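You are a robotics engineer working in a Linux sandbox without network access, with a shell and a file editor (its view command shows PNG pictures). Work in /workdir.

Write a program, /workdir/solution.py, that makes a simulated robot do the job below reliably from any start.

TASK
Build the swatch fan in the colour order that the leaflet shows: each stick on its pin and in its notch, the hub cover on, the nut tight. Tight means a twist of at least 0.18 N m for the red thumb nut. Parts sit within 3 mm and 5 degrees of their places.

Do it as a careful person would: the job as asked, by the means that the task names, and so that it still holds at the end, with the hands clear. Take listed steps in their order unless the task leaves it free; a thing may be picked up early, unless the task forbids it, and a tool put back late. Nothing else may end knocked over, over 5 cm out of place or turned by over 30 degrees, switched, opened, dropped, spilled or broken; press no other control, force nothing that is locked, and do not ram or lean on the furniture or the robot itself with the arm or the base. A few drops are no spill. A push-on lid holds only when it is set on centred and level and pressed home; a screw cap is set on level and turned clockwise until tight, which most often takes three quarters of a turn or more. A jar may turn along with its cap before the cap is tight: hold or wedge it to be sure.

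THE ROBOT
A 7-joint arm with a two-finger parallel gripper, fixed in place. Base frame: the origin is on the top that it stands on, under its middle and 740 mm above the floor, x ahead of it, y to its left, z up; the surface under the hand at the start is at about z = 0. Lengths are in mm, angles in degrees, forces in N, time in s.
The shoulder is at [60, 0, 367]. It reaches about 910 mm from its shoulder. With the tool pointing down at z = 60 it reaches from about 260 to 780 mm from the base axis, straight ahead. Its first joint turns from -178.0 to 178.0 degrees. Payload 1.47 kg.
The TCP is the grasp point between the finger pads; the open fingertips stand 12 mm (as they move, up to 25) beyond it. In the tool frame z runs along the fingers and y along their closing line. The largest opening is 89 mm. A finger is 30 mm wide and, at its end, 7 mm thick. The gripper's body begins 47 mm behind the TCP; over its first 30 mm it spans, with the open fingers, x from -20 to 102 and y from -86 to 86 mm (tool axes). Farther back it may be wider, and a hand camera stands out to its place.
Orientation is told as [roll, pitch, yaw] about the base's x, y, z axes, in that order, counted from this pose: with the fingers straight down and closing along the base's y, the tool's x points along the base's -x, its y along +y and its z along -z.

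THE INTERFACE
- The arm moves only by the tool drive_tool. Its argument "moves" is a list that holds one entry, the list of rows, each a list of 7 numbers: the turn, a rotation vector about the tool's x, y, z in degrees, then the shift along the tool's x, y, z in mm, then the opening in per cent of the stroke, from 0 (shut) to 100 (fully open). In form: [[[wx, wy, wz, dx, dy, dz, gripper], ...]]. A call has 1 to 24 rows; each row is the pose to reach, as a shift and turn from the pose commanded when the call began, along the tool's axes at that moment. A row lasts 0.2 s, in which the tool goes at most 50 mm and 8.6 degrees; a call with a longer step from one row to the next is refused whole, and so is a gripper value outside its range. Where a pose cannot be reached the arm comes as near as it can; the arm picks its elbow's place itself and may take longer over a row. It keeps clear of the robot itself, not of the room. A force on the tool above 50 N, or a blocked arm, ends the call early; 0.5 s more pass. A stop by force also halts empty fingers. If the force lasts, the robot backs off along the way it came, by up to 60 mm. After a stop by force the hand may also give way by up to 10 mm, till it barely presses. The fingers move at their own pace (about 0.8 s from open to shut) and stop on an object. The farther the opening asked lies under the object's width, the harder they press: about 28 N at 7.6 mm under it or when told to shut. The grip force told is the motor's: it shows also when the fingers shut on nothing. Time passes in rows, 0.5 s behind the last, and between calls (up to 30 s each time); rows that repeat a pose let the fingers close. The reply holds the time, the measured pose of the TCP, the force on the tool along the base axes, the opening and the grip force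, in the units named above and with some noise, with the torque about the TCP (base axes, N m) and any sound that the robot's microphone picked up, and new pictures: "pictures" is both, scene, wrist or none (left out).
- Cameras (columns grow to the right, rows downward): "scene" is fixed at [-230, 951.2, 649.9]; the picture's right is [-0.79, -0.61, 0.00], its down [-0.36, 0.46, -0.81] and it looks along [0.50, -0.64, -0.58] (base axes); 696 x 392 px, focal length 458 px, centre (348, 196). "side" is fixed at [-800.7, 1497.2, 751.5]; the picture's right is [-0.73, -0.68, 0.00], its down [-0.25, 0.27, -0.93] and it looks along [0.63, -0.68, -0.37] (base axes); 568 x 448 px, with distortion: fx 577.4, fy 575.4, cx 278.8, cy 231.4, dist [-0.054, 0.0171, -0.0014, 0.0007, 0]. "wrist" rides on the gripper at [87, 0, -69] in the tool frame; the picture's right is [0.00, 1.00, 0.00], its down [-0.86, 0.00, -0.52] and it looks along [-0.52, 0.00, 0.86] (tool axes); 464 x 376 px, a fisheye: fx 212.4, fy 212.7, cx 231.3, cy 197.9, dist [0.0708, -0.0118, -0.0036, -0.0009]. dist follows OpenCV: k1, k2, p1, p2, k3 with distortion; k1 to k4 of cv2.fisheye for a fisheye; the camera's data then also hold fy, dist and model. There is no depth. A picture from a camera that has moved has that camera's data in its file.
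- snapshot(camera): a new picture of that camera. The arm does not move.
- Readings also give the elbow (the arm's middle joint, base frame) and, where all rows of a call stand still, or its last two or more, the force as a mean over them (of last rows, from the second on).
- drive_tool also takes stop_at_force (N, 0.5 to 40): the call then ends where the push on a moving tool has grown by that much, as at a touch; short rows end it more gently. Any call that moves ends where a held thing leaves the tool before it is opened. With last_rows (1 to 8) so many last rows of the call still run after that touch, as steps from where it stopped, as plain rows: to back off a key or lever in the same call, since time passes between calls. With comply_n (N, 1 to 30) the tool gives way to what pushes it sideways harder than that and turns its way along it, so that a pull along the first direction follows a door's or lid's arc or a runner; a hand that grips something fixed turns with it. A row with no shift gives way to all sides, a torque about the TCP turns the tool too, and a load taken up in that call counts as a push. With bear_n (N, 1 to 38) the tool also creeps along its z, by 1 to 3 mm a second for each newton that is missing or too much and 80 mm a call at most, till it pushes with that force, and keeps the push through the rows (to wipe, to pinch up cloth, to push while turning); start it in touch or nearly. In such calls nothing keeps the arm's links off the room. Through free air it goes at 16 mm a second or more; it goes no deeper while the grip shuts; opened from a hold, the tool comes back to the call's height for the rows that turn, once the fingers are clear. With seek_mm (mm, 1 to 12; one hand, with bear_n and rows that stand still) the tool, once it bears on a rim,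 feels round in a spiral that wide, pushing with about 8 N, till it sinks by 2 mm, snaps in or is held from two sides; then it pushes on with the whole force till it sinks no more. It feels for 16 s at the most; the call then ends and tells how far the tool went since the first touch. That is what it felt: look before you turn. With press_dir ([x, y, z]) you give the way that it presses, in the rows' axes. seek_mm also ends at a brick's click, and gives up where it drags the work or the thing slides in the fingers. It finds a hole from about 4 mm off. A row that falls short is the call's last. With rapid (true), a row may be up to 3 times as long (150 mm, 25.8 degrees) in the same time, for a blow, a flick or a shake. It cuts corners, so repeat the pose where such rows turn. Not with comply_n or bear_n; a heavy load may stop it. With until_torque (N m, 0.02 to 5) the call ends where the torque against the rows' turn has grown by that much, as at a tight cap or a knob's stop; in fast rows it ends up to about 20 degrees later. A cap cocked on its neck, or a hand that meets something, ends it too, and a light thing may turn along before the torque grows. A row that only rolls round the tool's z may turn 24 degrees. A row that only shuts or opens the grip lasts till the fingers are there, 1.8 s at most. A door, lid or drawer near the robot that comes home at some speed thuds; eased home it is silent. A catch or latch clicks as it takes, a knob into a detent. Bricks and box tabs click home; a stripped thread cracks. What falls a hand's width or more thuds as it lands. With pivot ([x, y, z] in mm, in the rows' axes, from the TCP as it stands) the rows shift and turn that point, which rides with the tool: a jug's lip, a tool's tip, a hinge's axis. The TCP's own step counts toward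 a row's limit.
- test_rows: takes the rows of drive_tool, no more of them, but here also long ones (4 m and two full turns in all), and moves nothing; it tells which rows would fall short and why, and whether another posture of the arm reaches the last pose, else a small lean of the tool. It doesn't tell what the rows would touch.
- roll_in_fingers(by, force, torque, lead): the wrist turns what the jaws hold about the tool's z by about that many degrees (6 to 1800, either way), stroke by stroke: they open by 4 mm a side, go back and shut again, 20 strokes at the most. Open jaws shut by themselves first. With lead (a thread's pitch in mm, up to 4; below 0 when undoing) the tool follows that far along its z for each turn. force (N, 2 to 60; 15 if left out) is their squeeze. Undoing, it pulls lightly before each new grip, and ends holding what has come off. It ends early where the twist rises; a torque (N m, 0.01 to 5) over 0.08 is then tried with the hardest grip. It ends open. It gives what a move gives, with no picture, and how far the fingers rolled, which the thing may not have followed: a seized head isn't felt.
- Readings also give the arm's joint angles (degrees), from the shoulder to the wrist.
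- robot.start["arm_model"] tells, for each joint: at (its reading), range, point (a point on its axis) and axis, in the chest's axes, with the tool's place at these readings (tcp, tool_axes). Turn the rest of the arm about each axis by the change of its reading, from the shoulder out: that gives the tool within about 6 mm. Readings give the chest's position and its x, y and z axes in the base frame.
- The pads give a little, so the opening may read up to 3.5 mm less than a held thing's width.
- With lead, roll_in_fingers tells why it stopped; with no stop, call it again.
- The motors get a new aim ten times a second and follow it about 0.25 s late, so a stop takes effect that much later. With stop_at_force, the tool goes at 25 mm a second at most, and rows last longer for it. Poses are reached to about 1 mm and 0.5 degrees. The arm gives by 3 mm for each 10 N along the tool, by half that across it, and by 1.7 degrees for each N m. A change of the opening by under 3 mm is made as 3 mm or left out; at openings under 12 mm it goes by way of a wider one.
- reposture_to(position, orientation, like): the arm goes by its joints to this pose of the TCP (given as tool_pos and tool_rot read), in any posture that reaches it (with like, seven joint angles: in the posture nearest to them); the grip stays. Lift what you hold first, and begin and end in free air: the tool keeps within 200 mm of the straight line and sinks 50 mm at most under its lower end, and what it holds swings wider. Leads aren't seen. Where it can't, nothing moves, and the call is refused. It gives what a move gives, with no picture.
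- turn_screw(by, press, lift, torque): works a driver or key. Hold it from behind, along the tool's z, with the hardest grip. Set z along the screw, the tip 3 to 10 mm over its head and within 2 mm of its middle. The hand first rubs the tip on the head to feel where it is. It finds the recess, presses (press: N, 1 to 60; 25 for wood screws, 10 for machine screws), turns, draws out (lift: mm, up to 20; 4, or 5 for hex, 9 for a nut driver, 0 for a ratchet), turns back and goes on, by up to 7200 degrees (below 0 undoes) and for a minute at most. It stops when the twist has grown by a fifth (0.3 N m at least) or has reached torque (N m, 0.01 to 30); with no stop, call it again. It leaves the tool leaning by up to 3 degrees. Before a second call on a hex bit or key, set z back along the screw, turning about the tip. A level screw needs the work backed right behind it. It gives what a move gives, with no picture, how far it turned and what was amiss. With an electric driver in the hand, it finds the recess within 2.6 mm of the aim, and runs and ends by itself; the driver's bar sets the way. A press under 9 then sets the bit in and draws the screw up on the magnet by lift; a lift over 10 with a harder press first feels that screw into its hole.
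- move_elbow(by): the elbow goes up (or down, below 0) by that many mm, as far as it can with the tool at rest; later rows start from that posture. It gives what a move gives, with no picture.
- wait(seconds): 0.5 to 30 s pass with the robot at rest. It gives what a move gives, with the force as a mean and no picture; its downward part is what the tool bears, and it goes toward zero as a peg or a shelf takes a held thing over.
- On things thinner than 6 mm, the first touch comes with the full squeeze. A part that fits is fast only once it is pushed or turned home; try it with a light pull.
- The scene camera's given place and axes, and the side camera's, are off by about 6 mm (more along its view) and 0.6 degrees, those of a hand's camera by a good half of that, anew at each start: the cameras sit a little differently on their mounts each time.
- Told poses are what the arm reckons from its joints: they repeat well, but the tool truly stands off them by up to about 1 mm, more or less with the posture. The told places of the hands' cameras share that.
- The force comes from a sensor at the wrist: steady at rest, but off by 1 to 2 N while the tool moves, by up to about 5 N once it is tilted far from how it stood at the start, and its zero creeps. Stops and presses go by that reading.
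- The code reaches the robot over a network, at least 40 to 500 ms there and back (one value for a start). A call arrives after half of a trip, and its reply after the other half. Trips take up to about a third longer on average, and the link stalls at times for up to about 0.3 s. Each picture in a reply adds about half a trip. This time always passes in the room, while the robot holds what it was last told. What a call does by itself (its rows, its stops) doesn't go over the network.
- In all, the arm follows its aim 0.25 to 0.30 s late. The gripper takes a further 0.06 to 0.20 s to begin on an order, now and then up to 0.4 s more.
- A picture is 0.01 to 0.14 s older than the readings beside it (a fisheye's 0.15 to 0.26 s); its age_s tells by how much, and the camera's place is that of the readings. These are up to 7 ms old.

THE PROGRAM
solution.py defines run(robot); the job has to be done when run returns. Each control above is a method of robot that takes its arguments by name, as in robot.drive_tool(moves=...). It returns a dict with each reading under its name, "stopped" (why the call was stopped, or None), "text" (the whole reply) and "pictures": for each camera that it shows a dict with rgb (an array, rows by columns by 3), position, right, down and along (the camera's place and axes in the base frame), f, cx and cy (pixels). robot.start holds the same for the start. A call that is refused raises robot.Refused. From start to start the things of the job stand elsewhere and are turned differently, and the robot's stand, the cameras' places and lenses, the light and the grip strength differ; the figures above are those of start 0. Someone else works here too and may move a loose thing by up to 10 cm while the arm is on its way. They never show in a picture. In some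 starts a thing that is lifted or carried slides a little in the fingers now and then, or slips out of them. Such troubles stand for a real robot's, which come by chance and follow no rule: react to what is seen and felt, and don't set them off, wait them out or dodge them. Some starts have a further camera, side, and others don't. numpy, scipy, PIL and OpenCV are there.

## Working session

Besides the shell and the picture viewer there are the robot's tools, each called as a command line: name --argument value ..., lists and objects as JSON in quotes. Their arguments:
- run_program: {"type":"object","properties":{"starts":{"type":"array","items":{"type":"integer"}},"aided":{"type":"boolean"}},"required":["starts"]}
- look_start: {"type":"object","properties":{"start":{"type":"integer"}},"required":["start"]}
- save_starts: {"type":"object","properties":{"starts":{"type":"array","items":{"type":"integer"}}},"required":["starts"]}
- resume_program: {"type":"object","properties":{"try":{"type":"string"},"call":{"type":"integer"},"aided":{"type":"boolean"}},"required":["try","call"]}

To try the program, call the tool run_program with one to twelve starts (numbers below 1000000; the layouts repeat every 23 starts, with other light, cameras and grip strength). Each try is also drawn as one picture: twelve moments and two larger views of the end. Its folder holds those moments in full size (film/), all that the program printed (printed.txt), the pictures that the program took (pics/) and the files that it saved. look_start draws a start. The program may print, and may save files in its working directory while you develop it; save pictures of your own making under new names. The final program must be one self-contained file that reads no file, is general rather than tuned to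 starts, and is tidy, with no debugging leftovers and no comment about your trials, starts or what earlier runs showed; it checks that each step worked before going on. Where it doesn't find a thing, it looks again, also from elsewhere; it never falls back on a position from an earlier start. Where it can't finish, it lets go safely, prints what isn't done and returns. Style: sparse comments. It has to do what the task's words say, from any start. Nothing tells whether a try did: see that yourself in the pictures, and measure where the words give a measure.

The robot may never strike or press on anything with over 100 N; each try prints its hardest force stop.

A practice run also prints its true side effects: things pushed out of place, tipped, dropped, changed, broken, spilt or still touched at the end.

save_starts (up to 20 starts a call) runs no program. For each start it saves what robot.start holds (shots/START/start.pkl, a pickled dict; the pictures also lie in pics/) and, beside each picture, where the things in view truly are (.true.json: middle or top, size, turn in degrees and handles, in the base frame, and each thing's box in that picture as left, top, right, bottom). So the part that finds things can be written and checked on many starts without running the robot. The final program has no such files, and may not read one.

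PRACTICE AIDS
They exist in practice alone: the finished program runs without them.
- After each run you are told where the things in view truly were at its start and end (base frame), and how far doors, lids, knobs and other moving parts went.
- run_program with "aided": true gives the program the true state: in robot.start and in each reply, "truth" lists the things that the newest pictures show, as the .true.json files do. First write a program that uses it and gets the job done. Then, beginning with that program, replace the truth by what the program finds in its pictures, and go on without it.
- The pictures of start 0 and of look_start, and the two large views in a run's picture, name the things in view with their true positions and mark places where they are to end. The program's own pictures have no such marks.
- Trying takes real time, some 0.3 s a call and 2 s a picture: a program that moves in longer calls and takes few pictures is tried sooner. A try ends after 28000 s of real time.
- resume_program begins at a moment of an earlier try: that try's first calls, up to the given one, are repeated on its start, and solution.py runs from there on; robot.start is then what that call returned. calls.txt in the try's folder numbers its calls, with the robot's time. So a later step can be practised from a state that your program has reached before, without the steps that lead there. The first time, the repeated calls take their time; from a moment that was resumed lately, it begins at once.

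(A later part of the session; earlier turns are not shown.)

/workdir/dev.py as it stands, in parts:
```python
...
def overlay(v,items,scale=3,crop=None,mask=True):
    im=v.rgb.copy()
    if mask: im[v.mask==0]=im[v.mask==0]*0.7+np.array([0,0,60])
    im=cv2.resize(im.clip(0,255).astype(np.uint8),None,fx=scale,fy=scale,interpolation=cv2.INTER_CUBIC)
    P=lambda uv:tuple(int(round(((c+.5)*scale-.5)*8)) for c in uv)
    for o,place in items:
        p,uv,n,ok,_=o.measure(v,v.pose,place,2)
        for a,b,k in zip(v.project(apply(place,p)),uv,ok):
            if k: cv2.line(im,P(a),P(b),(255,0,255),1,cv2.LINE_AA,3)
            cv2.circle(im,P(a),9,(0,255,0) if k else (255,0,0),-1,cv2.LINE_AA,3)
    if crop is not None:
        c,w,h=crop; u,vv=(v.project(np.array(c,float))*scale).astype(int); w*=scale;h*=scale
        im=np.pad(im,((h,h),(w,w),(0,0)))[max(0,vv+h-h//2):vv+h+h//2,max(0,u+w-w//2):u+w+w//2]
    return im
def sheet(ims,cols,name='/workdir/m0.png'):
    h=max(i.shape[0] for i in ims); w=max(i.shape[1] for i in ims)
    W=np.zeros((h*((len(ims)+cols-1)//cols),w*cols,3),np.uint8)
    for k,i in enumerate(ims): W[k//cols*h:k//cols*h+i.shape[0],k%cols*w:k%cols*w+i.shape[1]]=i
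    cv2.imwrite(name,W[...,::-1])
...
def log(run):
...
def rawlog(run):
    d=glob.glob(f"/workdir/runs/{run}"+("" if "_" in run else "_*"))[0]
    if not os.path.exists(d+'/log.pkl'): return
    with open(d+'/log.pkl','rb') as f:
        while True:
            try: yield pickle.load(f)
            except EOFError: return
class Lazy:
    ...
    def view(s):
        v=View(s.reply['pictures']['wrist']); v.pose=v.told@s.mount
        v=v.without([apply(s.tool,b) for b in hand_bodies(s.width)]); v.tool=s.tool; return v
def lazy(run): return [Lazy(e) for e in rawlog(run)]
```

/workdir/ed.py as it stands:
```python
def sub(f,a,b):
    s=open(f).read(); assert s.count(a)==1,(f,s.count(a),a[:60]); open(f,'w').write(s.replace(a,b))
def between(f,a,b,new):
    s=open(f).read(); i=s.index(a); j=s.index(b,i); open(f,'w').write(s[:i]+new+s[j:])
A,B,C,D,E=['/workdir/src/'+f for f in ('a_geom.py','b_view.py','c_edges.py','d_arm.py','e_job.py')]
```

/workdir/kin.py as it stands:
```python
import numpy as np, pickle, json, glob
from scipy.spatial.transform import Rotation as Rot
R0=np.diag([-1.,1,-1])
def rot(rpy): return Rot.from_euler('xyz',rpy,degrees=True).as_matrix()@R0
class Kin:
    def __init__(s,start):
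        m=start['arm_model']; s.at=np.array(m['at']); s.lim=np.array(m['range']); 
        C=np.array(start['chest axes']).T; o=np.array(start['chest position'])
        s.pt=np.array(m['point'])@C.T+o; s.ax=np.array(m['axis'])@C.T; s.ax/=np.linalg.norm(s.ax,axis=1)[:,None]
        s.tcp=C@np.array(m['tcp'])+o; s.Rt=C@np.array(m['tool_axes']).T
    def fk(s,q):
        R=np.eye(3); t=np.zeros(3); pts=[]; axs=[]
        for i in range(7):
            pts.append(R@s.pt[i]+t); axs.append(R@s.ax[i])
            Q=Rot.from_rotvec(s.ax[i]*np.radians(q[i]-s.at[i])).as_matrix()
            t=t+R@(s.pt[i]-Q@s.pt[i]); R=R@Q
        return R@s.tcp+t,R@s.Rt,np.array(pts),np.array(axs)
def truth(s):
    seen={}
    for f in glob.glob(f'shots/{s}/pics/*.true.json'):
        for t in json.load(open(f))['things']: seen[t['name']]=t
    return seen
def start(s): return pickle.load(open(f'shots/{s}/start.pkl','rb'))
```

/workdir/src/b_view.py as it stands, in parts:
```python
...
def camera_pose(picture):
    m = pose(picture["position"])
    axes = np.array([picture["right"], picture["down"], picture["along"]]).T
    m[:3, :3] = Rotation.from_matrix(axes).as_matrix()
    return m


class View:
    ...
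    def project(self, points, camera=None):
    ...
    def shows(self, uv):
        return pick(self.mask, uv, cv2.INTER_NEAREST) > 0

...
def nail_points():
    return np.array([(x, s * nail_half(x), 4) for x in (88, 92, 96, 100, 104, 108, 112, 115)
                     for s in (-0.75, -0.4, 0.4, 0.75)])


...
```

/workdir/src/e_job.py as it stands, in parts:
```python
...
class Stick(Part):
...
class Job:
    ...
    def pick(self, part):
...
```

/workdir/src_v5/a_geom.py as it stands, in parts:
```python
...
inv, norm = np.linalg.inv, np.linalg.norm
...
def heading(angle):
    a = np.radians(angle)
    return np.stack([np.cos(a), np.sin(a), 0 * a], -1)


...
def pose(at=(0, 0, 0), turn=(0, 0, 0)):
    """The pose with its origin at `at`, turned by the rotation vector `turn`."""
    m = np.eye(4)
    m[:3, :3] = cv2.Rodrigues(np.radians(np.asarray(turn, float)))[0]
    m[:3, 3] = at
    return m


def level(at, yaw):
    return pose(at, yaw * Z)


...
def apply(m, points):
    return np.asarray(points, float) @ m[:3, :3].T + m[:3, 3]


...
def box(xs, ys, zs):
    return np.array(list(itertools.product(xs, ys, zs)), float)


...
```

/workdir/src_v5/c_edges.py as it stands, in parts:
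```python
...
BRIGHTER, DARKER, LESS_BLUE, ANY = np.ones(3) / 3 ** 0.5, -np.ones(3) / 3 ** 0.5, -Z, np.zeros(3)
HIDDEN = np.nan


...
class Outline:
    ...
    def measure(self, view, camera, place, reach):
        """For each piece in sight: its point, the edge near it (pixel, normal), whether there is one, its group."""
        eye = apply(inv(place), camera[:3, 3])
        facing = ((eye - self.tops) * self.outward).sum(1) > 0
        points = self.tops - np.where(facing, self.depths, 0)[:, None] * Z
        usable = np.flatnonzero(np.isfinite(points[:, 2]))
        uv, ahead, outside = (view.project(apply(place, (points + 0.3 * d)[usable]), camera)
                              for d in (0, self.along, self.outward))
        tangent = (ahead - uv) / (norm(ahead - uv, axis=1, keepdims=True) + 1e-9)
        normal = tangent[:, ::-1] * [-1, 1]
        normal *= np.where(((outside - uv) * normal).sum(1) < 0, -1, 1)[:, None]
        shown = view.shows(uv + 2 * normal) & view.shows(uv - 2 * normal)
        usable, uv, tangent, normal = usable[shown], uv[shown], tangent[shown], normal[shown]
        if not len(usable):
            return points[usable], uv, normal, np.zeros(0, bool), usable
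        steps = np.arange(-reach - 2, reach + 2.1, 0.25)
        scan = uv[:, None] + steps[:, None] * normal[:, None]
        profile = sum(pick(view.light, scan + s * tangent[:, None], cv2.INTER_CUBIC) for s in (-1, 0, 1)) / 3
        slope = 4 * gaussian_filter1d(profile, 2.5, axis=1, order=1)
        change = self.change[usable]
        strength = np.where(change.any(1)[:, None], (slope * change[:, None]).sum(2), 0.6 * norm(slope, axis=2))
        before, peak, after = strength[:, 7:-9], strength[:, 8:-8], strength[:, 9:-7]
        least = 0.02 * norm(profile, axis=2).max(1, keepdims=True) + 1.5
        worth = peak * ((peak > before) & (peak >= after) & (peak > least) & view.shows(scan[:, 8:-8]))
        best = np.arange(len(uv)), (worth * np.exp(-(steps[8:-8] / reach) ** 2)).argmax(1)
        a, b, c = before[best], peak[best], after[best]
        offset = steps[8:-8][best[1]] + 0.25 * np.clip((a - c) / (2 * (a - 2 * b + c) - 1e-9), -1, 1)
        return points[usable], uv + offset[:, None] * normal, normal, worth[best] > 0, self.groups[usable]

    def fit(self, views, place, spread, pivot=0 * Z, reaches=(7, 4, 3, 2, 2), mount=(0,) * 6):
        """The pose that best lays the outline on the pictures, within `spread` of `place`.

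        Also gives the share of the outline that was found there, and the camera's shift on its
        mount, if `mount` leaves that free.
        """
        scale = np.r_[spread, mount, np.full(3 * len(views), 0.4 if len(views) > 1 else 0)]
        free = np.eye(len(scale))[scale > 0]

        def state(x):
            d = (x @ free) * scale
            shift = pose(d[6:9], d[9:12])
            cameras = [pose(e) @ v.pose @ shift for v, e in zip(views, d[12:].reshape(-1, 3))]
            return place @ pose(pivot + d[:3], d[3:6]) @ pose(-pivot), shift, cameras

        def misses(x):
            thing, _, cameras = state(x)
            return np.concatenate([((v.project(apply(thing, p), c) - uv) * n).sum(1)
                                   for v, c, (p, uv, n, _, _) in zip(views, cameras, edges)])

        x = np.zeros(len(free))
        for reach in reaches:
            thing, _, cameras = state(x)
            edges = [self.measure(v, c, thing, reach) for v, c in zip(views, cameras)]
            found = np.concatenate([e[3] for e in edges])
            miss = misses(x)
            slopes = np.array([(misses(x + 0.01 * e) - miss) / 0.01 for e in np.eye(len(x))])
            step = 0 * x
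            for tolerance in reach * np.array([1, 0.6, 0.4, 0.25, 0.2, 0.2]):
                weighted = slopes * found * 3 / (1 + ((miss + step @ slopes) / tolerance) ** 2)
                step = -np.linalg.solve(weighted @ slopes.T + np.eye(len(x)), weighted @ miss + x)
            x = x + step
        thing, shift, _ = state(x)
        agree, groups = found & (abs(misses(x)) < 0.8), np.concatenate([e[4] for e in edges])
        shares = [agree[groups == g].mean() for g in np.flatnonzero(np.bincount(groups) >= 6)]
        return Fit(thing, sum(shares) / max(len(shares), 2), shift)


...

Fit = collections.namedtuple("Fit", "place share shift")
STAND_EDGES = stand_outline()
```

View /workdir/m0.png

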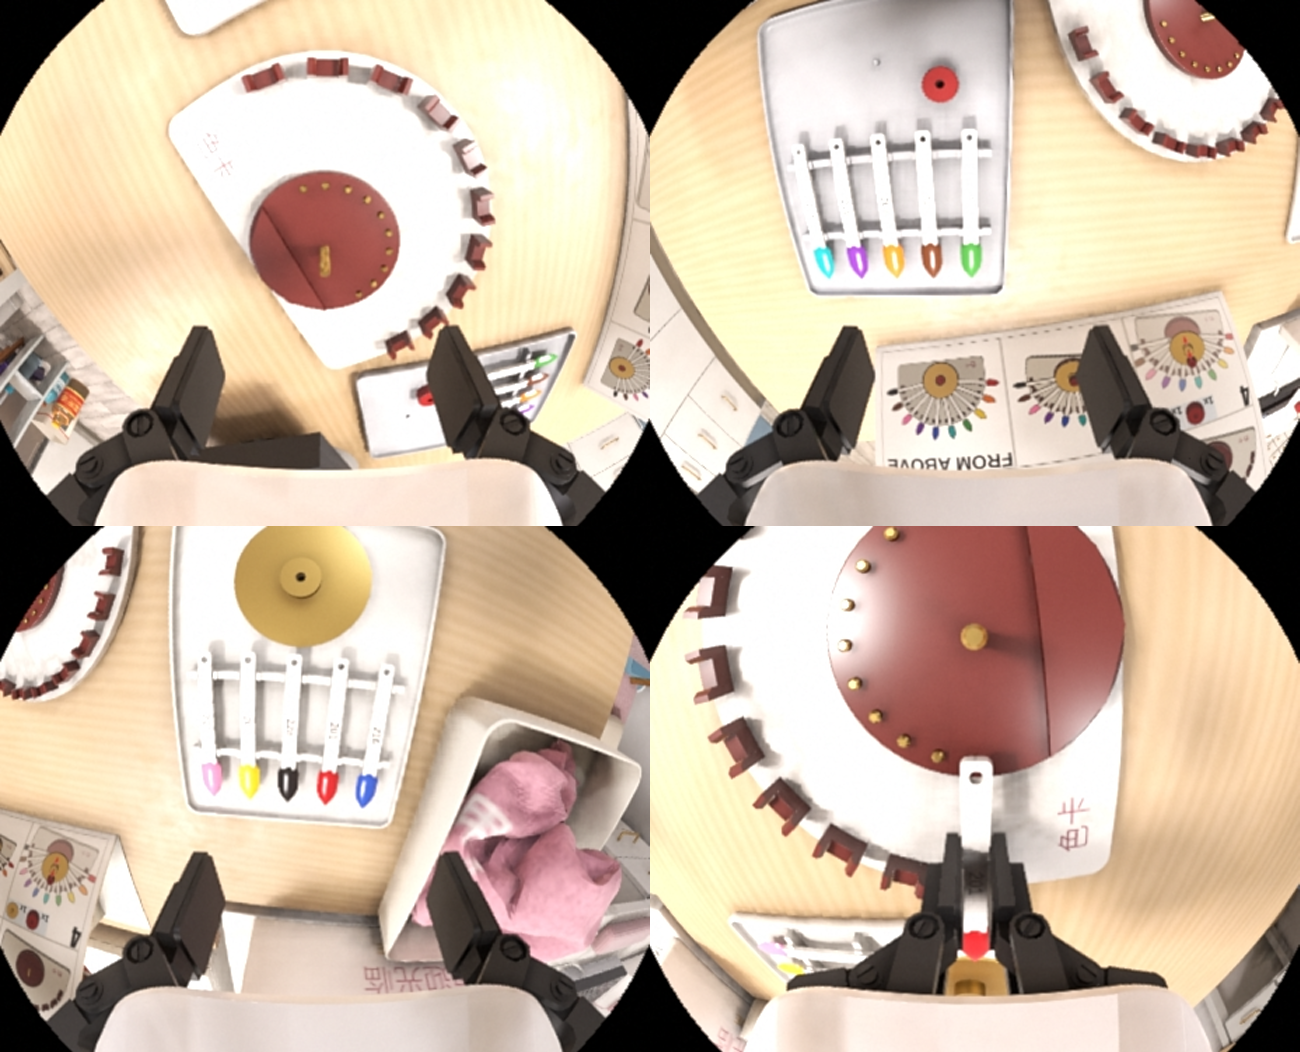

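```bash
cd /workdir; sed -n 312,335p runs/030_start101/trace.txt | cut -c1-170; echo; sed -n 392,412p runs/030_start104/trace.txt | cut -c1-170; grep -h -A1 "fit pick" runs/02[46]*/trace.txt runs/030*/trace.txt | grep "grip 0 -> 2[5-9]" | awk '{print $7,$8}' | tr '\n' ';'
```

```text
 538.0 c307 p84 sits brown stick True
 538.0 c307 p84 fit sits 1.00 [-0.5, -0.2, -0.1, -0.0, -0.1, -0.2]
 538.0 c307 p84 sits black stick True
 538.0 c307 p84 inspect 10 seated
 542.9 c308 p84 travel [658.0, 378.0, 92.0] lean 0 [32, 68, -1, 49, 1, 63, 161]
 543.9 c309 p85 spot hub cover [621.5, 334.3, 4.2, -0.1, 0.0, -0.0]
 546.3 c311 p86 fit pick 0.97 [-0.1, -0.2, 0.0, 0.3, -0.2, 0.0]
 550.6 c313 p86 grip 0 -> 27.6 G=22.7 F=[-0.1, -0.8, 0.0]
 552.7 c314 p86 !! note Trouble a part has slipped out of the fingers [621.8, 333.7, 108.6, -0.1, -0.4, 60.2] [30.6, 51.0, 0.1, 78.0, -0.2, 50.6, 150.6] []
 553.9 c315 p86 grip 0 -> 0.0 G=19.0 F=[-0.1, -0.9, -0.3]
 555.7 c316 p86 grip 40.0 -> 40.0 G=0.1 F=[-0.1, -1.1, -0.4]
 555.7 c316 p86 recover done
 557.2 c317 p86 travel [668.0, 368.0, 92.0] lean 0 [32, 70, -3, 47, 3, 64, 164]
 558.2 c318 p87 spot hub cover [621.6, 334.4, 4.1, -0.0, 0.1, 60.5]
 560.6 c320 p88 fit pick 0.99 [-0.2, 0.1, 0.1, -0.3, -0.4, -0.0]
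 564.9 c322 p88 grip 0 -> 27.6 G=22.8 F=[0.3, -0.7, 0.1]
 567.7 c324 p88 pick hub cover held [0.2, -0.0, -31.0, -0.1, -0.6, 0.3]
 568.7 c325 p88 travel [622.0, 334.0, 108.0] lean 0 [31, 52, 0, 77, 0, 52, 160]
 573.1 c327 p88 lower -0.1 F=[0.2, -0.3, 0.0]
 574.5 c328 p88 grip 40.0 -> 40.0 G=0.2 F=[-0.1, -0.6, -0.3]
 578.5 c331 p88 put_back done
 582.9 c332 p88 travel [400.0, 124.0, 138.0] lean 0 [18, 2, 2, 151, 0, 26, -30]
 583.9 c333 p89 spot_stand [394.1, 117.5, -0.2, 0.0, 0.0, -39.6] 0.90
 583.9 c333 p89 fit sits 1.00 [-0.6, 0.1, 0.0, 0.0, 0.1, -0.2]

 813.7 c429 p129 !! install Trouble chaos drop [219.5, 619.0, 122.0, 0.1, 0.3, 104.3] [74.9, 47.3, 0.8, 82.3, -0.5, 50.7, 151.5] []
 815.0 c430 p129 grip 0 -> 0.0 G=20.7 F=[0.6, -0.4, -0.7]
 816.9 c431 p129 grip 40.0 -> 39.9 G=0.1 F=[0.7, -0.5, -0.7]
 816.9 c431 p129 recover done
 818.3 c432 p129 travel [229.0, 674.0, 92.0] lean 0 [77, 64, -2, 57, 2, 59, 164]
 819.4 c433 p130 spot hub cover [218.8, 619.1, 3.3, -0.5, 0.4, 104.1]
 822.0 c435 p131 fit pick 0.94 [-0.1, 0.1, 0.2, -0.1, -0.3, -0.0]
 826.3 c437 p131 grip 0 -> 27.5 G=28.1 F=[0.7, -0.5, -0.2]
 828.9 c438 p131 !! note Trouble a part has slipped out of the fingers [218.7, 618.8, 106.7, -0.1, -0.4, 97.4] [83.0, 48.8, -9.7, 83.1, 9.5, 48.6, 152.9] []
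 830.2 c439 p131 grip 0 -> 0.0 G=21.8 F=[0.4, -0.3, -0.2]
 831.8 c440 p131 grip 40.0 -> 39.9 G=0.0 F=[0.5, -0.5, -0.3]
 831.8 c440 p131 recover done
 833.2 c441 p131 travel [228.0, 675.0, 92.0] lean 0 [76, 64, 0, 57, 0, 59, 165]
 834.3 c442 p132 spot hub cover [219.2, 618.9, 3.5, -0.3, 0.4, 97.1]
 837.0 c444 p133 fit pick 0.97 [-0.1, -0.0, 0.2, -0.1, -0.2, 0.0]
 841.6 c446 p133 grip 0 -> 26.9 G=27.9 F=[0.6, -0.9, -0.6]
 844.5 c448 p133 pick hub cover held [-0.3, -0.0, -30.9, -0.2, 0.1, -0.0]
 845.5 c449 p133 travel [219.0, 620.0, 108.0] lean 0 [76, 49, -1, 83, 1, 49, 160]
 849.9 c451 p133 lower 0.5 F=[-0.1, -1.0, 0.1]
 851.5 c452 p133 grip 40.0 -> 39.9 G=0.1 F=[0.0, -0.7, -0.4]
 855.6 c455 p133 put_back done
26.7 G=28.0;25.1 G=27.8;28.1 G=28.1;25.6 G=27.1;27.6 G=28.2;25.1 G=28.2;27.5 G=27.9;26.0 G=27.8;26.4 G=21.9;25.7 G=21.6;27.6 G=28.0;25.7 G=28.2;27.6 G=22.4;25.9 G=23.0;27.2 G=27.8;26.0 G=27.9;27.6 G=28.5;26.0 G=27.9;27.6 G=27.8;25.2 G=27.6;27.6 G=24.6;27.9 G=24.5;27.9 G=25.3;27.6 G=24.8;27.9 G=24.8;27.7 G=28.0;26.0 G=28.0;26.7 G=27.9;25.2 G=28.0;26.9 G=22.0;25.2 G=22.0;26.8 G=20.5;25.2 G=20.8;26.9 G=20.6;25.3 G=20.7;27.1 G=20.8;26.1 G=20.4;26.5 G=27.1;25.5 G=27.1;27.7 G=27.8;25.5 G=28.5;27.9 G=20.8;26.1 G=21.0;27.2 G=27.3;26.0 G=27.7;27.6 G=24.6;26.0 G=24.4;27.6 G=27.8;27.6 G=27.6;27.6 G=22.7;27.6 G=22.8;27.6 G=23.0;26.0 G=23.1;26.0 G=22.9;26.9 G=27.5;27.5 G=28.1;26.9 G=27.9;27.9 G=27.8;26.0 G=27.1;28.1 G=27.4;25.5 G=27.3;27.2 G=22.6;26.8 G=22.9;28.0 G=22.8;27.6 G=23.4;26.0 G=23.2;
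```

```bash
cd /workdir; cat > t29.py <<'E'
from dev import *
for d in sorted(glob.glob('runs/0[23][0-9]_start*')):
    run=d[5:]
    if run<'021' or not os.path.exists(d+'/log.pkl'): continue
    out=[]
    for e in rawlog(run):
        l=Lazy(e)
        if l.stand is None or l.held is None: continue
        v=l.view(); uv=v.project(apply(l.stand,np.vstack([r*heading(np.arange(-30.,211,12)) for r in (64,80,94)])+12*Z)); s=v.shows(uv)
        out.append(np.percentile(pick(v.rgb,uv)[s],70,axis=0))
        if len(out)>=4: break
    if out: print(run[:3],run[9:],np.round(np.mean(out,0)).astype(int),end=' | ')
E
python t29.py
```

```text
021 1 [211 217 215] | 021 10 [233 233 225] | 021 11 [225 218 208] | 021 13 [218 216 214] | 021 3 [213 211 208] | 021 4 [230 221 206] | 021 5 [221 218 211] | 021 7 [210 210 207] | 022 11 [226 219 208] | 022 12 [208 199 188] | 022 15 [208 203 189] | 022 17 [227 201 186] | 022 18 [236 233 224] | 022 19 [216 207 198] | 022 20 [227 228 230] | 022 22 [254 250 237] | 022 6 [215 213 212] | 022 8 [232 229 220] | 022 9 [214 211 205] | 023 15 [212 206 193] | 023 8 [226 223 215] | 024 11 [214 208 198] | 024 14 [216 208 201] | 024 18 [237 233 224] | 024 19 [218 209 199] | 024 20 [224 224 226] | 024 22 [255 254 244] | 024 28 [238 225 217] | 024 30 [203 208 209] | 024 31 [229 222 206] | 024 4 [227 218 203] | 024 8 [220 218 209] | 026 32 [216 205 195] | 026 33 [238 231 223] | 026 34 [207 210 203] | 026 35 [233 223 218] | 026 36 [198 196 192] | 026 38 [196 194 189] | 026 39 [213 210 209] | 026 40 [219 213 207] | 026 44 [204 198 193] | 026 53 [229 224 221] | 026 8 [232 229 220] | 030 100 [223 219 213] | 030 101 [212 205 197] | 030 102 [234 234 237] | 030 103 [209 209 208] | 030 104 [255 255 255] | 030 105 [216 212 207] | 030 106 [243 230 221] | 030 107 [236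 227 212] | 
```

```bash
cd /workdir; cat > t30.py <<'E'
from dev import *
ims=[]
for run,lo,hi in (('030_start107',111,135),('022_start20',172,330),('030_start101',94,99)):
    L=lazy(run); c=[]
    for i in range(lo,min(hi,len(L))):
        l=L[i]; t=l.truth.get('red thumb nut')
        if not t or t['centre'][2]>20: continue
        cam=camera_pose(l.reply['pictures']['wrist']); d=norm(cam[:3,3]-t['centre'])
        c.append((round(d),i,t['tilt'],t['centre']))
    c.sort(); print(run,c[:6])
    last=None;n=0
    for d,i,tilt,cen in c:
        if last and abs(d-last)<4: continue
        last=d; v=L[i].view(); uv=v.project(np.array(cen,float))
        if not v.shows(uv[None])[0]: continue
        ims.append(overlay(v,[],5,(cen,64,64),mask=False)); n+=1
        if n==4: break
sheet(ims,4)
E
python t30.py; grep -n "thumb nut" runs/030_start107/trace.txt | cut -c1-140 | head -20
```

```text
030_start107 [(157, 113, 180, [239.0, 219.0, 7.0]), (184, 111, 180, [239.0, 219.0, 7.0]), (218, 121, 180, [239.0, 219.0, 7.0]), (238, 126, 180, [239.0, 219.0, 7.0]), (242, 112, 180, [239.0, 219.0, 7.0]), (243, 125, 180, [239.0, 219.0, 7.0])]
022_start20 [(148, 175, 0, [366.0, 208.0, 7.0]), (158, 174, 0, [366.0, 208.0, 7.0]), (191, 173, 0, [366.0, 208.0, 7.0]), (194, 223, 90, [370.0, 194.0, 13.0]), (194, 280, 90, [370.0, 194.0, 13.0]), (195, 253, 90, [370.0, 194.0, 13.0])]
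030_start101 [(141, 96, 0, [214.0, -82.0, 11.0]), (171, 97, 0, [214.0, -82.0, 11.0]), (183, 95, 0, [214.0, -82.0, 11.0]), (383, 94, 0, [214.0, -82.0, 11.0]), (413, 98, 0, [214.0, -82.0, 11.0])]
38:  91.5 c30 p13 spot thumb nut [197.6, 139.1, 6.2, 0.0, 0.1, 0.0]
433: 852.4 c409 p109 spot thumb nut [197.4, 138.7, 6.4, 0.0, 0.1, 0.0]
436: 864.1 c415 p110 pick thumb nut held [-3.3, 0.0, -30.8, 0.3, 17.2, -0.2]
439: 870.5 c419 p111 DROP thumb nut carry [218.0, 243.0, 108.0] [([239.0, 219.0, 7.0], -125.0, 180)]
450: 882.4 c425 p113 spot thumb nut None
474: 984.4 c467 p134 !! pick Trouble not found: thumb nut [27.0, 369.4, 169.7, -0.2, -0.1, 134.9] [90.4, -1.8, 4.7, 148.8, 0.1, 33.0, 140.1]
501:1069.3 c505 p153 !! pick Trouble not found: thumb nut [26.8, 370.2, 170.0, 0.1, 0.2, 135.1] [91.3, -1.7, 3.8, 148.5, 0.4, 33.2, 139.7] [
528:1153.9 c543 p172 !! pick Trouble not found: thumb nut [27.1, 369.8, 170.2, -0.1, 0.2, 135.3] [92.0, -1.7, 3.1, 148.5, 0.2, 33.4, 139.7] 
555:1244.0 c581 p191 !! pick Trouble not found: thumb nut [27.1, 370.0, 169.8, -0.1, 0.3, 135.1] [91.7, -1.6, 3.5, 148.5, 0.2, 33.4, 139.9] 
582:1330.8 c619 p210 !! pick Trouble not found: thumb nut [27.4, 370.6, 169.9, 0.1, -0.3, 135.2] [92.1, -1.8, 3.0, 148.8, 0.2, 32.7, 139.7] 
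609:1418.0 c657 p229 !! pick Trouble not found: thumb nut [27.5, 370.1, 170.1, 0.1, -0.0, 134.8] [91.5, -1.8, 3.6, 148.7, 0.3, 33.0, 140.0] 
```

View /workdir/m0.png

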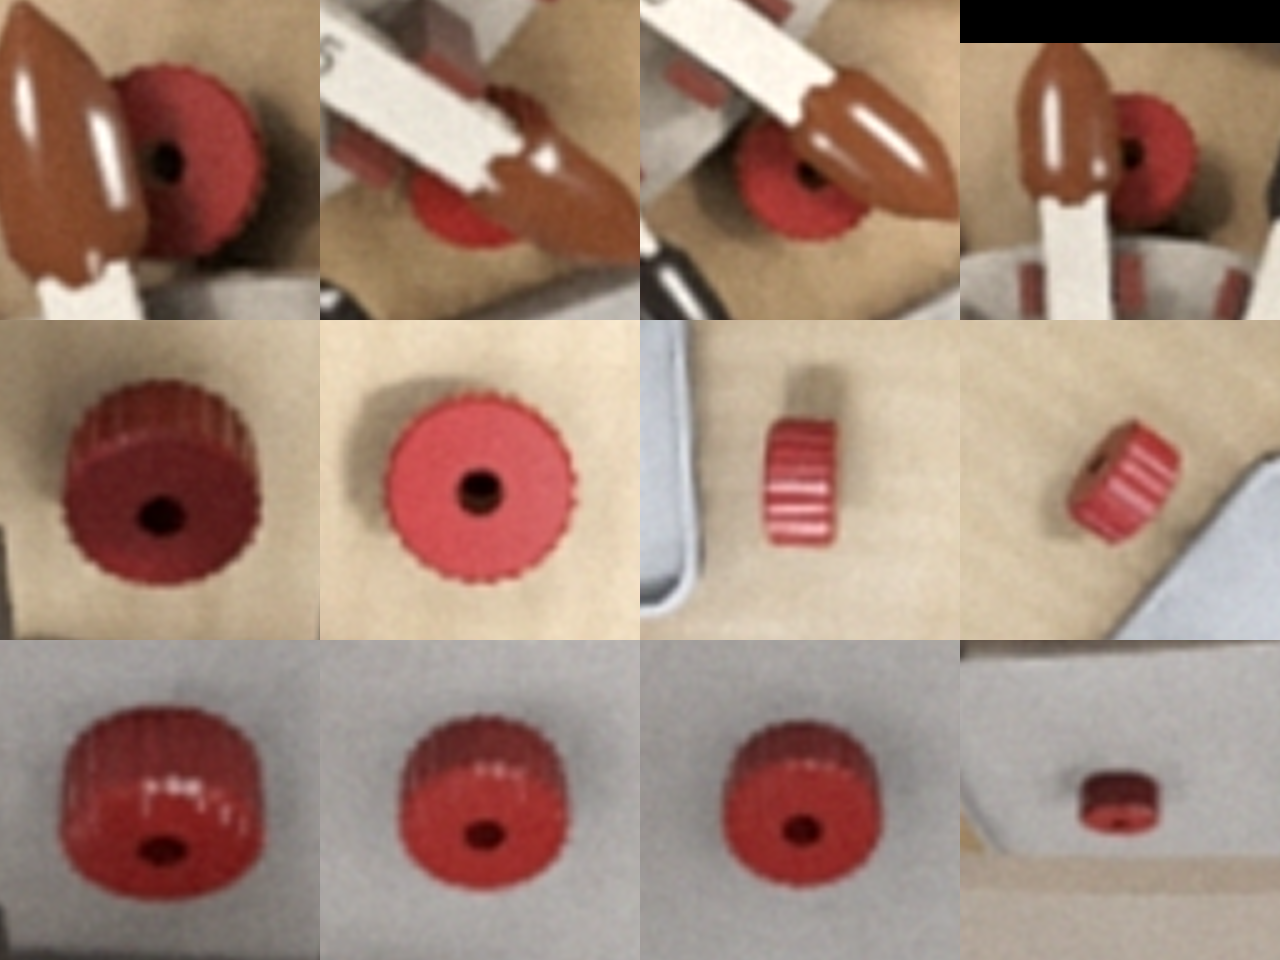

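```bash
cd /workdir; cat > t31.py <<'E'
# held-stick estimates against truth, per start
from dev import *
def true_stick(t):
    m=level(t['centre'],t['yaw'])@pose((-57,0,-2.7)); return m
runs=sys.argv[1:]
for run in runs:
    rows=[]; first=True; prev=None
    for e in rawlog(run):
        l=Lazy(e)
        if l.held is None or l.width>14 or l.width<8: prev=None; continue
        c=[(norm(np.array(t['centre'])-l.tool[:3,3]),n,t) for n,t in l.truth.items() if 'stick' in n]
        if not c or min(c)[0]>45: continue
        _,n,t=min(c); part=Stick(n.split()[0]); v=l.view()
        was=l.tool@(l.held if prev is None else prev)
        fit=part.fit(v,was,part.play,box((0,-4,4,-8,8,-13,13),(0,),(0,-5))[1:])
        k=0 if prev is None else 1
        prev=inv(l.tool)@fit.place
        T=true_stick(t)
        rows.append([k,*(inv(T)@was)[[0,2],3],*(inv(T)@fit.place)[[0,2],3],fit.share])
    r=np.array(rows); a=r[r[:,0]==0]; b=r[r[:,0]==1]
    print(run,len(a),'pick',a[:,1:3].mean(0),a[:,1:3].std(0),'first',a[:,3:].mean(0),'second',b[:,3:].mean(0),b[:,3:5].std(0))
E
python t31.py 030_start104 024_start22 022_start22 030_start106 026_start36 026_start38 026_start33 024_start30 026_start44 024_start28
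```

```text
030_start104 12 pick [ 0.64 -0.65] [0.45 0.61] first [ 0.99 -0.77  0.9 ] second [0.87 0.02 0.95] [0.85 1.46]
024_start22 10 pick [ 0.91 -0.2 ] [0.39 0.85] first [ 1.25 -0.39  0.92] second [ 1.02 -0.29  0.98] [0.82 0.71]
022_start22 9 pick [1.01 0.13] [0.45 1.19] first [ 1.34 -0.09  0.91] second [ 1.65 -2.84  0.98] [0.73 3.19]
030_start106 11 pick [ 0.4  -1.01] [0.52 1.01] first [ 0.65 -0.82  0.96] second [ 0.77 -0.71  1.  ] [0.76 0.63]
026_start36 10 pick [-0.67 -0.01] [0.46 0.94] first [-0.25  0.01  0.94] second [-0.2  -0.1   0.99] [0.56 1.11]
026_start38 10 pick [-0.56 -0.67] [0.51 0.31] first [-0.04 -0.65  0.95] second [-0.08 -0.24  0.98] [0.53 0.47]
026_start33 10 pick [ 0.02 -0.22] [0.46 0.81] first [ 0.12 -0.47  0.87] second [ 0.13 -0.81  0.98] [0.49 0.49]
024_start30 10 pick [-0.18 -0.53] [0.71 0.19] first [ 0.01 -0.31  0.95] second [ 0.04 -0.17  0.99] [0.84 0.36]
026_start44 10 pick [ 0.09 -0.31] [0.33 0.84] first [ 0.42 -0.35  0.95] second [0.27 0.1  0.98] [0.24 0.87]
024_start28 10 pick [ 0.16 -0.49] [0.48 0.41] first [ 0.46 -0.53  0.98] second [ 0.38 -0.49  1.  ] [0.26 0.5 ]
```

```bash
cd /workdir; cp -r src src_v6; python - <<'E'
from ed import *
sub(C,'''        """For each piece in sight: its point, the edge near it (pixel, normal), whether there is one, its group."""''',
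'''        """The edges found near those pieces that are in sight."""''')
sub(C,'''            return points[usable], uv, normal, np.zeros(0, bool), usable''',
'''            return Edges(points[usable], uv, normal, np.zeros(0, bool), usable, usable)''')
sub(C,'''        return points[usable], uv + offset[:, None] * normal, normal, worth[best] > 0, self.groups[usable]''',
'''        glare = np.sign(slope[:, 8:-8][best].sum(1)) * np.clip((profile.max((1, 2)) - GLARE0) / GLARE1, GLARE2, 1)
        return Edges(points[usable], uv + offset[:, None] * normal, normal, worth[best] > 0, self.groups[usable], glare)''')
sub(C,'''        scale = np.r_[spread, mount, np.full''','''        scale = np.r_[spread, mount, BLOOM, np.full''')
sub(C,'''zip(views, d[12:].reshape(-1, 3))]
            return place @ pose(pivot + d[:3], d[3:6]) @ pose(-pivot), shift, cameras''','''zip(views, d[13:].reshape(-1, 3))]
            return place @ pose(pivot + d[:3], d[3:6]) @ pose(-pivot), shift, cameras, d[12]''')
sub(C,'''            thing, _, cameras = state(x)
            return np.concatenate([((v.project(apply(thing, p), c) - uv) * n).sum(1)
                                   for v, c, (p, uv, n, _, _) in zip(views, cameras, edges)])''','''            thing, _, cameras, bloom = state(x)
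            return np.concatenate([((v.project(apply(thing, e.points), c) - e.pixels) * e.normals).sum(1) - bloom * e.glare
                                   for v, c, e in zip(views, cameras, edges)])''')
sub(C,'''            thing, _, cameras = state(x)
            edges =''','''            thing, _, cameras, _ = state(x)
            edges =''')
sub(C,"found = np.concatenate([e[3] for e in edges])","found = np.concatenate([e.found for e in edges])")
sub(C,"thing, shift, _ = state(x)","thing, shift, _, LAST[0] = state(x)")
sub(C,"np.concatenate([e[4] for e in edges])","np.concatenate([e.groups for e in edges])")
sub(C,'''Fit = collections''','''BLOOM, GLARE0, GLARE1, GLARE2, LAST = 0.4, 200, 50, 0, [0]
Edges = collections.namedtuple("Edges", "points pixels normals found groups glare")
Fit = collections''')
E
sed -i 's/p,uv,n,ok,_=o.measure/p,uv,n,ok,*_=o.measure/' dev.py
cat > t31.py <<'E'
# held-stick estimates against truth, per start
from dev import *
import dev
def true_stick(t):
    m=level(t['centre'],t['yaw'])@pose((-57,0,-2.7)); return m
runs=sys.argv[1:]
for run in runs:
  L=[l for l in lazy(run) if l.held is not None and 8<l.width<14]
  V=[l.view() for l in L]
  for cfg in eval(os.environ.get('CFG','[(0,200,50,0),(0.4,200,50,0),(0.4,200,50,1)]')):
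    dev.BLOOM,dev.GLARE0,dev.GLARE1,dev.GLARE2=cfg
    rows=[]; prev=None; last=None
    for l,v in zip(L,V):
        c=[(norm(np.array(t['centre'])-l.tool[:3,3]),n,t) for n,t in l.truth.items() if 'stick' in n]
        if not c or min(c)[0]>45: continue
        _,n,t=min(c); part=Stick(n.split()[0])
        if l.tool[2,3]>90: prev=None
        was=l.tool@(l.held if prev is None else prev)
        fit=part.fit(v,was,part.play,box((0,-4,4,-8,8,-13,13),(0,),(0,-5))[1:])
        k=0 if prev is None else 1
        prev=inv(l.tool)@fit.place
        T=true_stick(t)
        rows.append([k,*(inv(T)@was)[[0,2],3],*(inv(T)@fit.place)[[0,2],3],fit.share,dev.LAST[0]])
    r=np.array(rows); a=r[r[:,0]==0]; b=r[r[:,0]==1]
    print(run[9:],cfg,'pick',a[:,1:3].mean(0),a[:,1:3].std(0),'first',a[:,3:].mean(0),'second',b[:,3:].mean(0),b[:,3:5].std(0))
    if os.environ.get('V'): print(b[:,3:].T)
E
V=1 python t31.py 030_start104 022_start22; python t31.py 024_start22 030_start106 026_start36 026_start38 026_start33
```

```text
104 (0, 200, 50, 0) pick [ 0.63 -0.32] [0.43 1.26] first [ 1.02 -0.56  0.9   0.  ] second [ 0.83 -0.14  0.95  0.  ] [0.87 1.4 ]
[[ 0.22  0.38  3.4   1.02  0.51  0.2   1.21  0.81  1.74  0.2   0.67  0.42  0.03]
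 [ 2.27  1.69 -3.47  0.94  0.99 -0.07 -0.82 -1.18 -1.01 -0.15 -0.46 -0.69  0.15]
 [ 0.93  0.9   0.83  0.95  1.    0.95  0.89  0.87  1.    1.    1.    0.97  1.  ]
 [ 0.    0.    0.    0.    0.    0.    0.    0.    0.    0.    0.    0.    0.  ]]
104 (0.4, 200, 50, 0) pick [ 0.63 -0.32] [0.43 1.26] first [ 1.21 -0.9   0.91  0.11] second [ 1.05 -0.51  0.95  0.11] [0.76 0.91]
[[ 1.24  0.93  3.23  1.41  1.05  0.45  1.13  0.8   1.73  0.21  0.67  0.39  0.36]
 [ 0.32  0.76 -3.06  0.31  0.13 -0.49 -0.67 -1.18 -1.   -0.16 -0.45 -0.65 -0.45]
 [ 0.95  0.95  0.83  0.95  1.    1.    0.89  0.87  1.    1.    1.    0.97  1.  ]
 [ 0.38  0.31  0.07  0.19  0.34  0.13 -0.08  0.01  0.01  0.01  0.02 -0.12  0.15]]
104 (0.4, 200, 50, 1) pick [ 0.63 -0.32] [0.43 1.26] first [ 1.22 -0.9   0.91  0.1 ] second [ 1.01 -0.45  0.95  0.09] [0.78 0.91]
[[ 1.23  0.92  3.23  1.42  1.05  0.45  1.    0.71  1.68  0.06  0.64  0.3   0.44]
 [ 0.33  0.77 -3.06  0.31  0.13 -0.49 -0.42 -1.07 -0.94  0.12 -0.42 -0.5  -0.6 ]
 [ 0.95  0.95  0.83  0.95  1.    1.    0.89  0.87  1.    1.    1.    0.97  0.96]
 [ 0.38  0.31  0.07  0.19  0.34  0.13 -0.11  0.04 -0.12 -0.08 -0.04 -0.08  0.17]]
22 (0, 200, 50, 0) pick [ 0.82 -1.24] [0.52 2.59] first [ 1.11 -1.43  0.84  0.  ] second [ 1.17 -1.71  0.92  0.  ] [1.07 2.64]
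[[-0.1   0.36  0.78  1.73  2.14  2.5  -0.77 -0.09  1.18  2.44  2.12  1.79]
 [ 0.46  1.44  0.65 -0.58 -0.77 -4.6  -4.46 -5.48 -6.62 -0.55 -0.47  0.4 ]
 [ 1.    1.    0.97  0.87  0.97  0.94  0.78  0.72  0.8   1.    1.    1.  ]
 [ 0.    0.    0.    0.    0.    0.    0.    0.    0.    0.    0.    0.  ]]
22 (0.4, 200, 50, 0) pick [ 0.82 -1.24] [0.52 2.59] first [ 1.09 -1.39  0.84 -0.02] second [ 1.04 -1.55  0.92 -0.  ] [1.14 2.4 ]
[[-0.12  0.54  0.77  1.73  2.12  2.58 -0.72 -0.04 -0.51  2.44  2.1   1.58]
 [ 0.47  1.12  0.67 -0.57 -0.74 -4.7  -4.51 -5.52 -4.6  -0.54 -0.42  0.79]
 [ 1.    1.    0.97  0.87  0.97  0.94  0.78  0.75  0.72  1.    1.    1.  ]
 [-0.05  0.09 -0.1   0.02 -0.01 -0.07  0.08  0.11  0.    0.02 -0.03 -0.11]]
22 (0.4, 200, 50, 1) pick [ 0.82 -1.24] [0.52 2.59] first [ 1.17 -1.51  0.84 -0.02] second [ 1.04 -1.5   0.92 -0.01] [1.09 2.6 ]
[[-0.12  0.54  0.64  1.65  1.83  2.98 -0.77 -0.08  0.13  2.2   1.91  1.56]
 [ 0.48  1.12  0.88 -0.43 -0.28 -5.21 -4.44 -5.44 -5.33 -0.15 -0.05  0.82]
 [ 1.    1.    0.97  0.87  0.97  0.94  0.82  0.72  0.8   1.    1.    1.  ]
 [-0.05  0.09 -0.1   0.27 -0.14 -0.12  0.05  0.13  0.1  -0.13 -0.14 -0.1 ]]
22 (0, 200, 50, 0) pick [ 0.91 -0.2 ] [0.39 0.85] first [ 1.25 -0.39  0.92  0.  ] second [ 1.02 -0.29  0.98  0.  ] [0.82 0.71]
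22 (0.4, 200, 50, 0) pick [ 0.91 -0.2 ] [0.39 0.85] first [ 1.25 -0.38  0.93 -0.01] second [ 1.01 -0.27  0.98 -0.02] [0.8  0.69]
22 (0.4, 200, 50, 1) pick [ 0.91 -0.2 ] [0.39 0.85] first [ 1.24 -0.37  0.93  0.02] second [ 0.88 -0.05  0.98 -0.08] [0.73 0.56]
106 (0, 200, 50, 0) pick [ 0.4  -1.01] [0.52 1.01] first [ 0.65 -0.82  0.96  0.  ] second [ 0.77 -0.71  1.    0.  ] [0.76 0.63]
106 (0.4, 200, 50, 0) pick [ 0.4  -1.01] [0.52 1.01] first [ 0.6  -0.72  0.96 -0.02] second [ 0.72 -0.61  1.   -0.03] [0.77 0.62]
106 (0.4, 200, 50, 1) pick [ 0.4  -1.01] [0.52 1.01] first [ 0.57 -0.67  0.96 -0.03] second [ 0.63 -0.45  1.   -0.08] [0.69 0.6 ]
36 (0, 200, 50, 0) pick [-0.67 -0.01] [0.46 0.94] first [-0.25  0.01  0.94  0.  ] second [-0.2  -0.1   0.99  0.  ] [0.56 1.11]
36 (0.4, 200, 50, 0) pick [-0.67 -0.01] [0.46 0.94] first [-0.25  0.01  0.94  0.  ] second [-0.2  -0.1   0.99 -0.  ] [0.56 1.11]
36 (0.4, 200, 50, 1) pick [-0.67 -0.01] [0.46 0.94] first [-0.39  0.21  0.94 -0.06] second [-0.48  0.39  0.99 -0.08] [0.44 1.04]
38 (0, 200, 50, 0) pick [-0.56 -0.67] [0.51 0.31] first [-0.04 -0.65  0.95  0.  ] second [-0.08 -0.24  0.98  0.  ] [0.53 0.47]
38 (0.4, 200, 50, 0) pick [-0.56 -0.67] [0.51 0.31] first [-0.04 -0.65  0.95 -0.  ] second [-0.08 -0.24  0.98 -0.  ] [0.53 0.47]
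38 (0.4, 200, 50, 1) pick [-0.56 -0.67] [0.51 0.31] first [-0.23 -0.28  0.95 -0.08] second [-0.34  0.27  0.98 -0.13] [0.49 0.4 ]
33 (0, 200, 50, 0) pick [ 0.02 -0.22] [0.46 0.81] first [ 0.12 -0.47  0.87  0.  ] second [ 0.13 -0.81  0.98  0.  ] [0.49 0.49]
33 (0.4, 200, 50, 0) pick [ 0.02 -0.22] [0.46 0.81] first [ 0.17 -0.57  0.88  0.02] second [ 0.15 -0.84  0.98  0.  ] [0.48 0.52]
33 (0.4, 200, 50, 1) pick [ 0.02 -0.22] [0.46 0.81] first [ 0.2  -0.63  0.88  0.05] second [ 0.08 -0.72  0.98 -0.04] [0.43 0.47]
```

```bash
cd /workdir; python - <<'E'
from ed import *
sub(C,'''        glare = np.sign(slope[:, 8:-8][best].sum(1)) * np.clip((profile.max((1, 2)) - GLARE0) / GLARE1, GLARE2, 1)
        return Edges(points[usable], uv + offset[:, None] * normal, normal, worth[best] > 0, self.groups[usable], glare)''',
'''        lighter = np.sign(slope[:, 8:-8][best].sum(1))
        return Edges(points[usable], uv + offset[:, None] * normal, normal, worth[best] > 0, self.groups[usable], lighter)''')
sub(C,"bloom * e.glare","bloom * e.lighter")
sub(C,"thing, shift, _, LAST[0] = state(x)","thing, shift, _, _ = state(x)")
sub(C,'''BLOOM, GLARE0, GLARE1, GLARE2, LAST = 0.4, 200, 50, 0, [0]
Edges = collections.namedtuple("Edges", "points pixels normals found groups glare")
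Fit = collections.namedtuple("Fit", "place share shift")
''','')
sub(C,'''HIDDEN = np.nan
''','''HIDDEN, BLOOM = np.nan, 0.4

Edges = collections.namedtuple("Edges", "points pixels normals found groups lighter")
Fit = collections.namedtuple("Fit", "place share shift")
''')
sub(C,'''        mount, if `mount` leaves that free.''','''        mount, if `mount` leaves that free. What is light may look wider by about BLOOM pixels.''')
E
cat > t32.py <<'E'
# nail tints at true places
from dev import *
import dev
out=[]
for d in sorted(glob.glob('runs/02[46]_start*')+glob.glob('runs/030_start*')):
    run=d[5:]
    if not os.path.exists(d+'/log.pkl'): continue
    n=0
    for e in rawlog(run):
        l=Lazy(e)
        if l.held is not None or l.tag!='look_from' or l.tool[2,3]>175 : continue
        v=None
        for name,t in l.truth.items():
            if 'swatch stick' not in name or t['tilt']>2 or t['centre'][2]!=17: continue
            T=level(t['centre'],t['yaw'])@pose((-57,0,-3)); cam=camera_pose(l.reply['pictures']['wrist'])
            dist=norm(cam[:3,3]-T[:3,3])
            if dist>300: continue
            v=v or l.view()
            if v.shows(v.project(apply(T,box((0,60,120),(-8,8),(4,))))).mean()<1: continue
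            fit=Stick.edges.fit([v],T,(1.5,1.5,0.3,0.2,0.2,1),Stick.hold)
            pts=[apply(fit.place,p) for p in (nail_points(), box(range(62, 82, 3), (-3, 0, 3), (4,)))]
            out.append((run,name.split()[0],dist,fit.share,*[pick(cv2.GaussianBlur(v.rgb,(0,0),0.7),v.project(p)) for p in pts],v.white)); n+=1
        if n>30: break
pickle.dump(out,open('col2.pkl','wb')); print(len(out))
for r in out:
    if r[0]=='030_start104':
        nail=r[4][np.argsort(r[4].sum(1))[:16]]
        print(r[1],int(r[2]),'%.2f'%r[3],np.median(nail,0).astype(int),np.median(r[5],0).astype(int),r[6])
E
python t32.py
```

```text
0
```

```bash
cd /workdir; python - <<'E'
from dev import *
print(collections.Counter(e[0] for e in rawlog('030_start104')))
E
sed -i "s/l.tag!='look_from' or //" t32.py; python t32.py
```

```text
Counter({'bring_over': 30, 'search_at': 25, 'close_in': 23, 'g': 23, 'install': 18, 'calibrate': 16, 'read_leaflet': 4, 'inspect': 4, 'look_at': 2, '<lambda>': 2, 'seen_seated': 2})
952
green 226 1.00 [126 209 111] [254 254 254] [0.01 0.   1.65]
brown 229 0.98 [172 107  78] [254 254 254] [0.01 0.   1.65]
orange 237 0.89 [248 197  94] [254 254 254] [0.01 0.   1.65]
purple 250 0.86 [195 107 224] [254 254 254] [0.01 0.   1.65]
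teal 266 0.73 [113 240 241] [254 254 254] [0.01 0.   1.65]
blue 231 1.00 [ 97 122 212] [254 254 254] [0.02 0.01 1.65]
red 226 0.98 [230  73  74] [254 254 254] [0.02 0.01 1.65]
black 227 0.88 [71 60 57] [254 254 254] [0.02 0.01 1.65]
yellow 232 0.90 [253 244  81] [254 254 254] [0.02 0.01 1.65]
pink 242 0.70 [251 189 225] [254 254 254] [0.02 0.01 1.65]
green 244 0.76 [121 215 103] [254 254 254] [0.01 0.   1.66]
brown 235 0.88 [175 102  67] [254 254 254] [0.01 0.   1.66]
orange 230 0.86 [251 188  70] [254 254 254] [0.01 0.   1.66]
purple 231 0.90 [187  93 222] [254 254 254] [0.01 0.   1.66]
blue 238 0.91 [103 129 226] [254 254 254] [0.02 0.01 1.65]
red 229 0.96 [233  82  83] [254 254 254] [0.02 0.01 1.65]
black 226 0.94 [82 74 71] [254 254 254] [0.02 0.01 1.65]
yellow 227 0.68 [253 251  84] [254 254 254] [0.02 0.01 1.65]
pink 234 0.68 [252 198 238] [254 254 254] [0.02 0.01 1.65]
green 239 0.81 [132 225 116] [254 254 254] [0.01 0.   1.64]
brown 255 0.86 [184 124  99] [254 254 254] [0.01 0.   1.64]
orange 275 0.78 [248 205 120] [254 254 254] [0.01 0.   1.64]
purple 297 0.82 [200 135 225] [254 254 254] [0.01 0.   1.64]
pink 287 0.50 [250 222 249] [254 254 254] [0.02 0.02 1.64]
yellow 241 0.63 [252 252  92] [254 254 254] [0.03 0.02 1.64]
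pink 247 0.73 [250 201 239] [254 254 254] [0.03 0.02 1.64]
green 246 0.70 [141 231 125] [254 254 254] [0.01 0.   1.64]
brown 240 0.84 [185 122  92] [254 254 254] [0.01 0.   1.64]
orange 239 0.97 [248 207  99] [254 254 254] [0.01 0.   1.64]
purple 243 0.83 [201 108 234] [254 254 254] [0.01 0.   1.64]
black 289 0.80 [105  97  93] [254 254 254] [0.02 0.01 1.64]
yellow 271 0.77 [252 252 135] [254 254 254] [0.02 0.01 1.64]
pink 256 0.71 [249 205 236] [254 254 254] [0.02 0.01 1.64]
```

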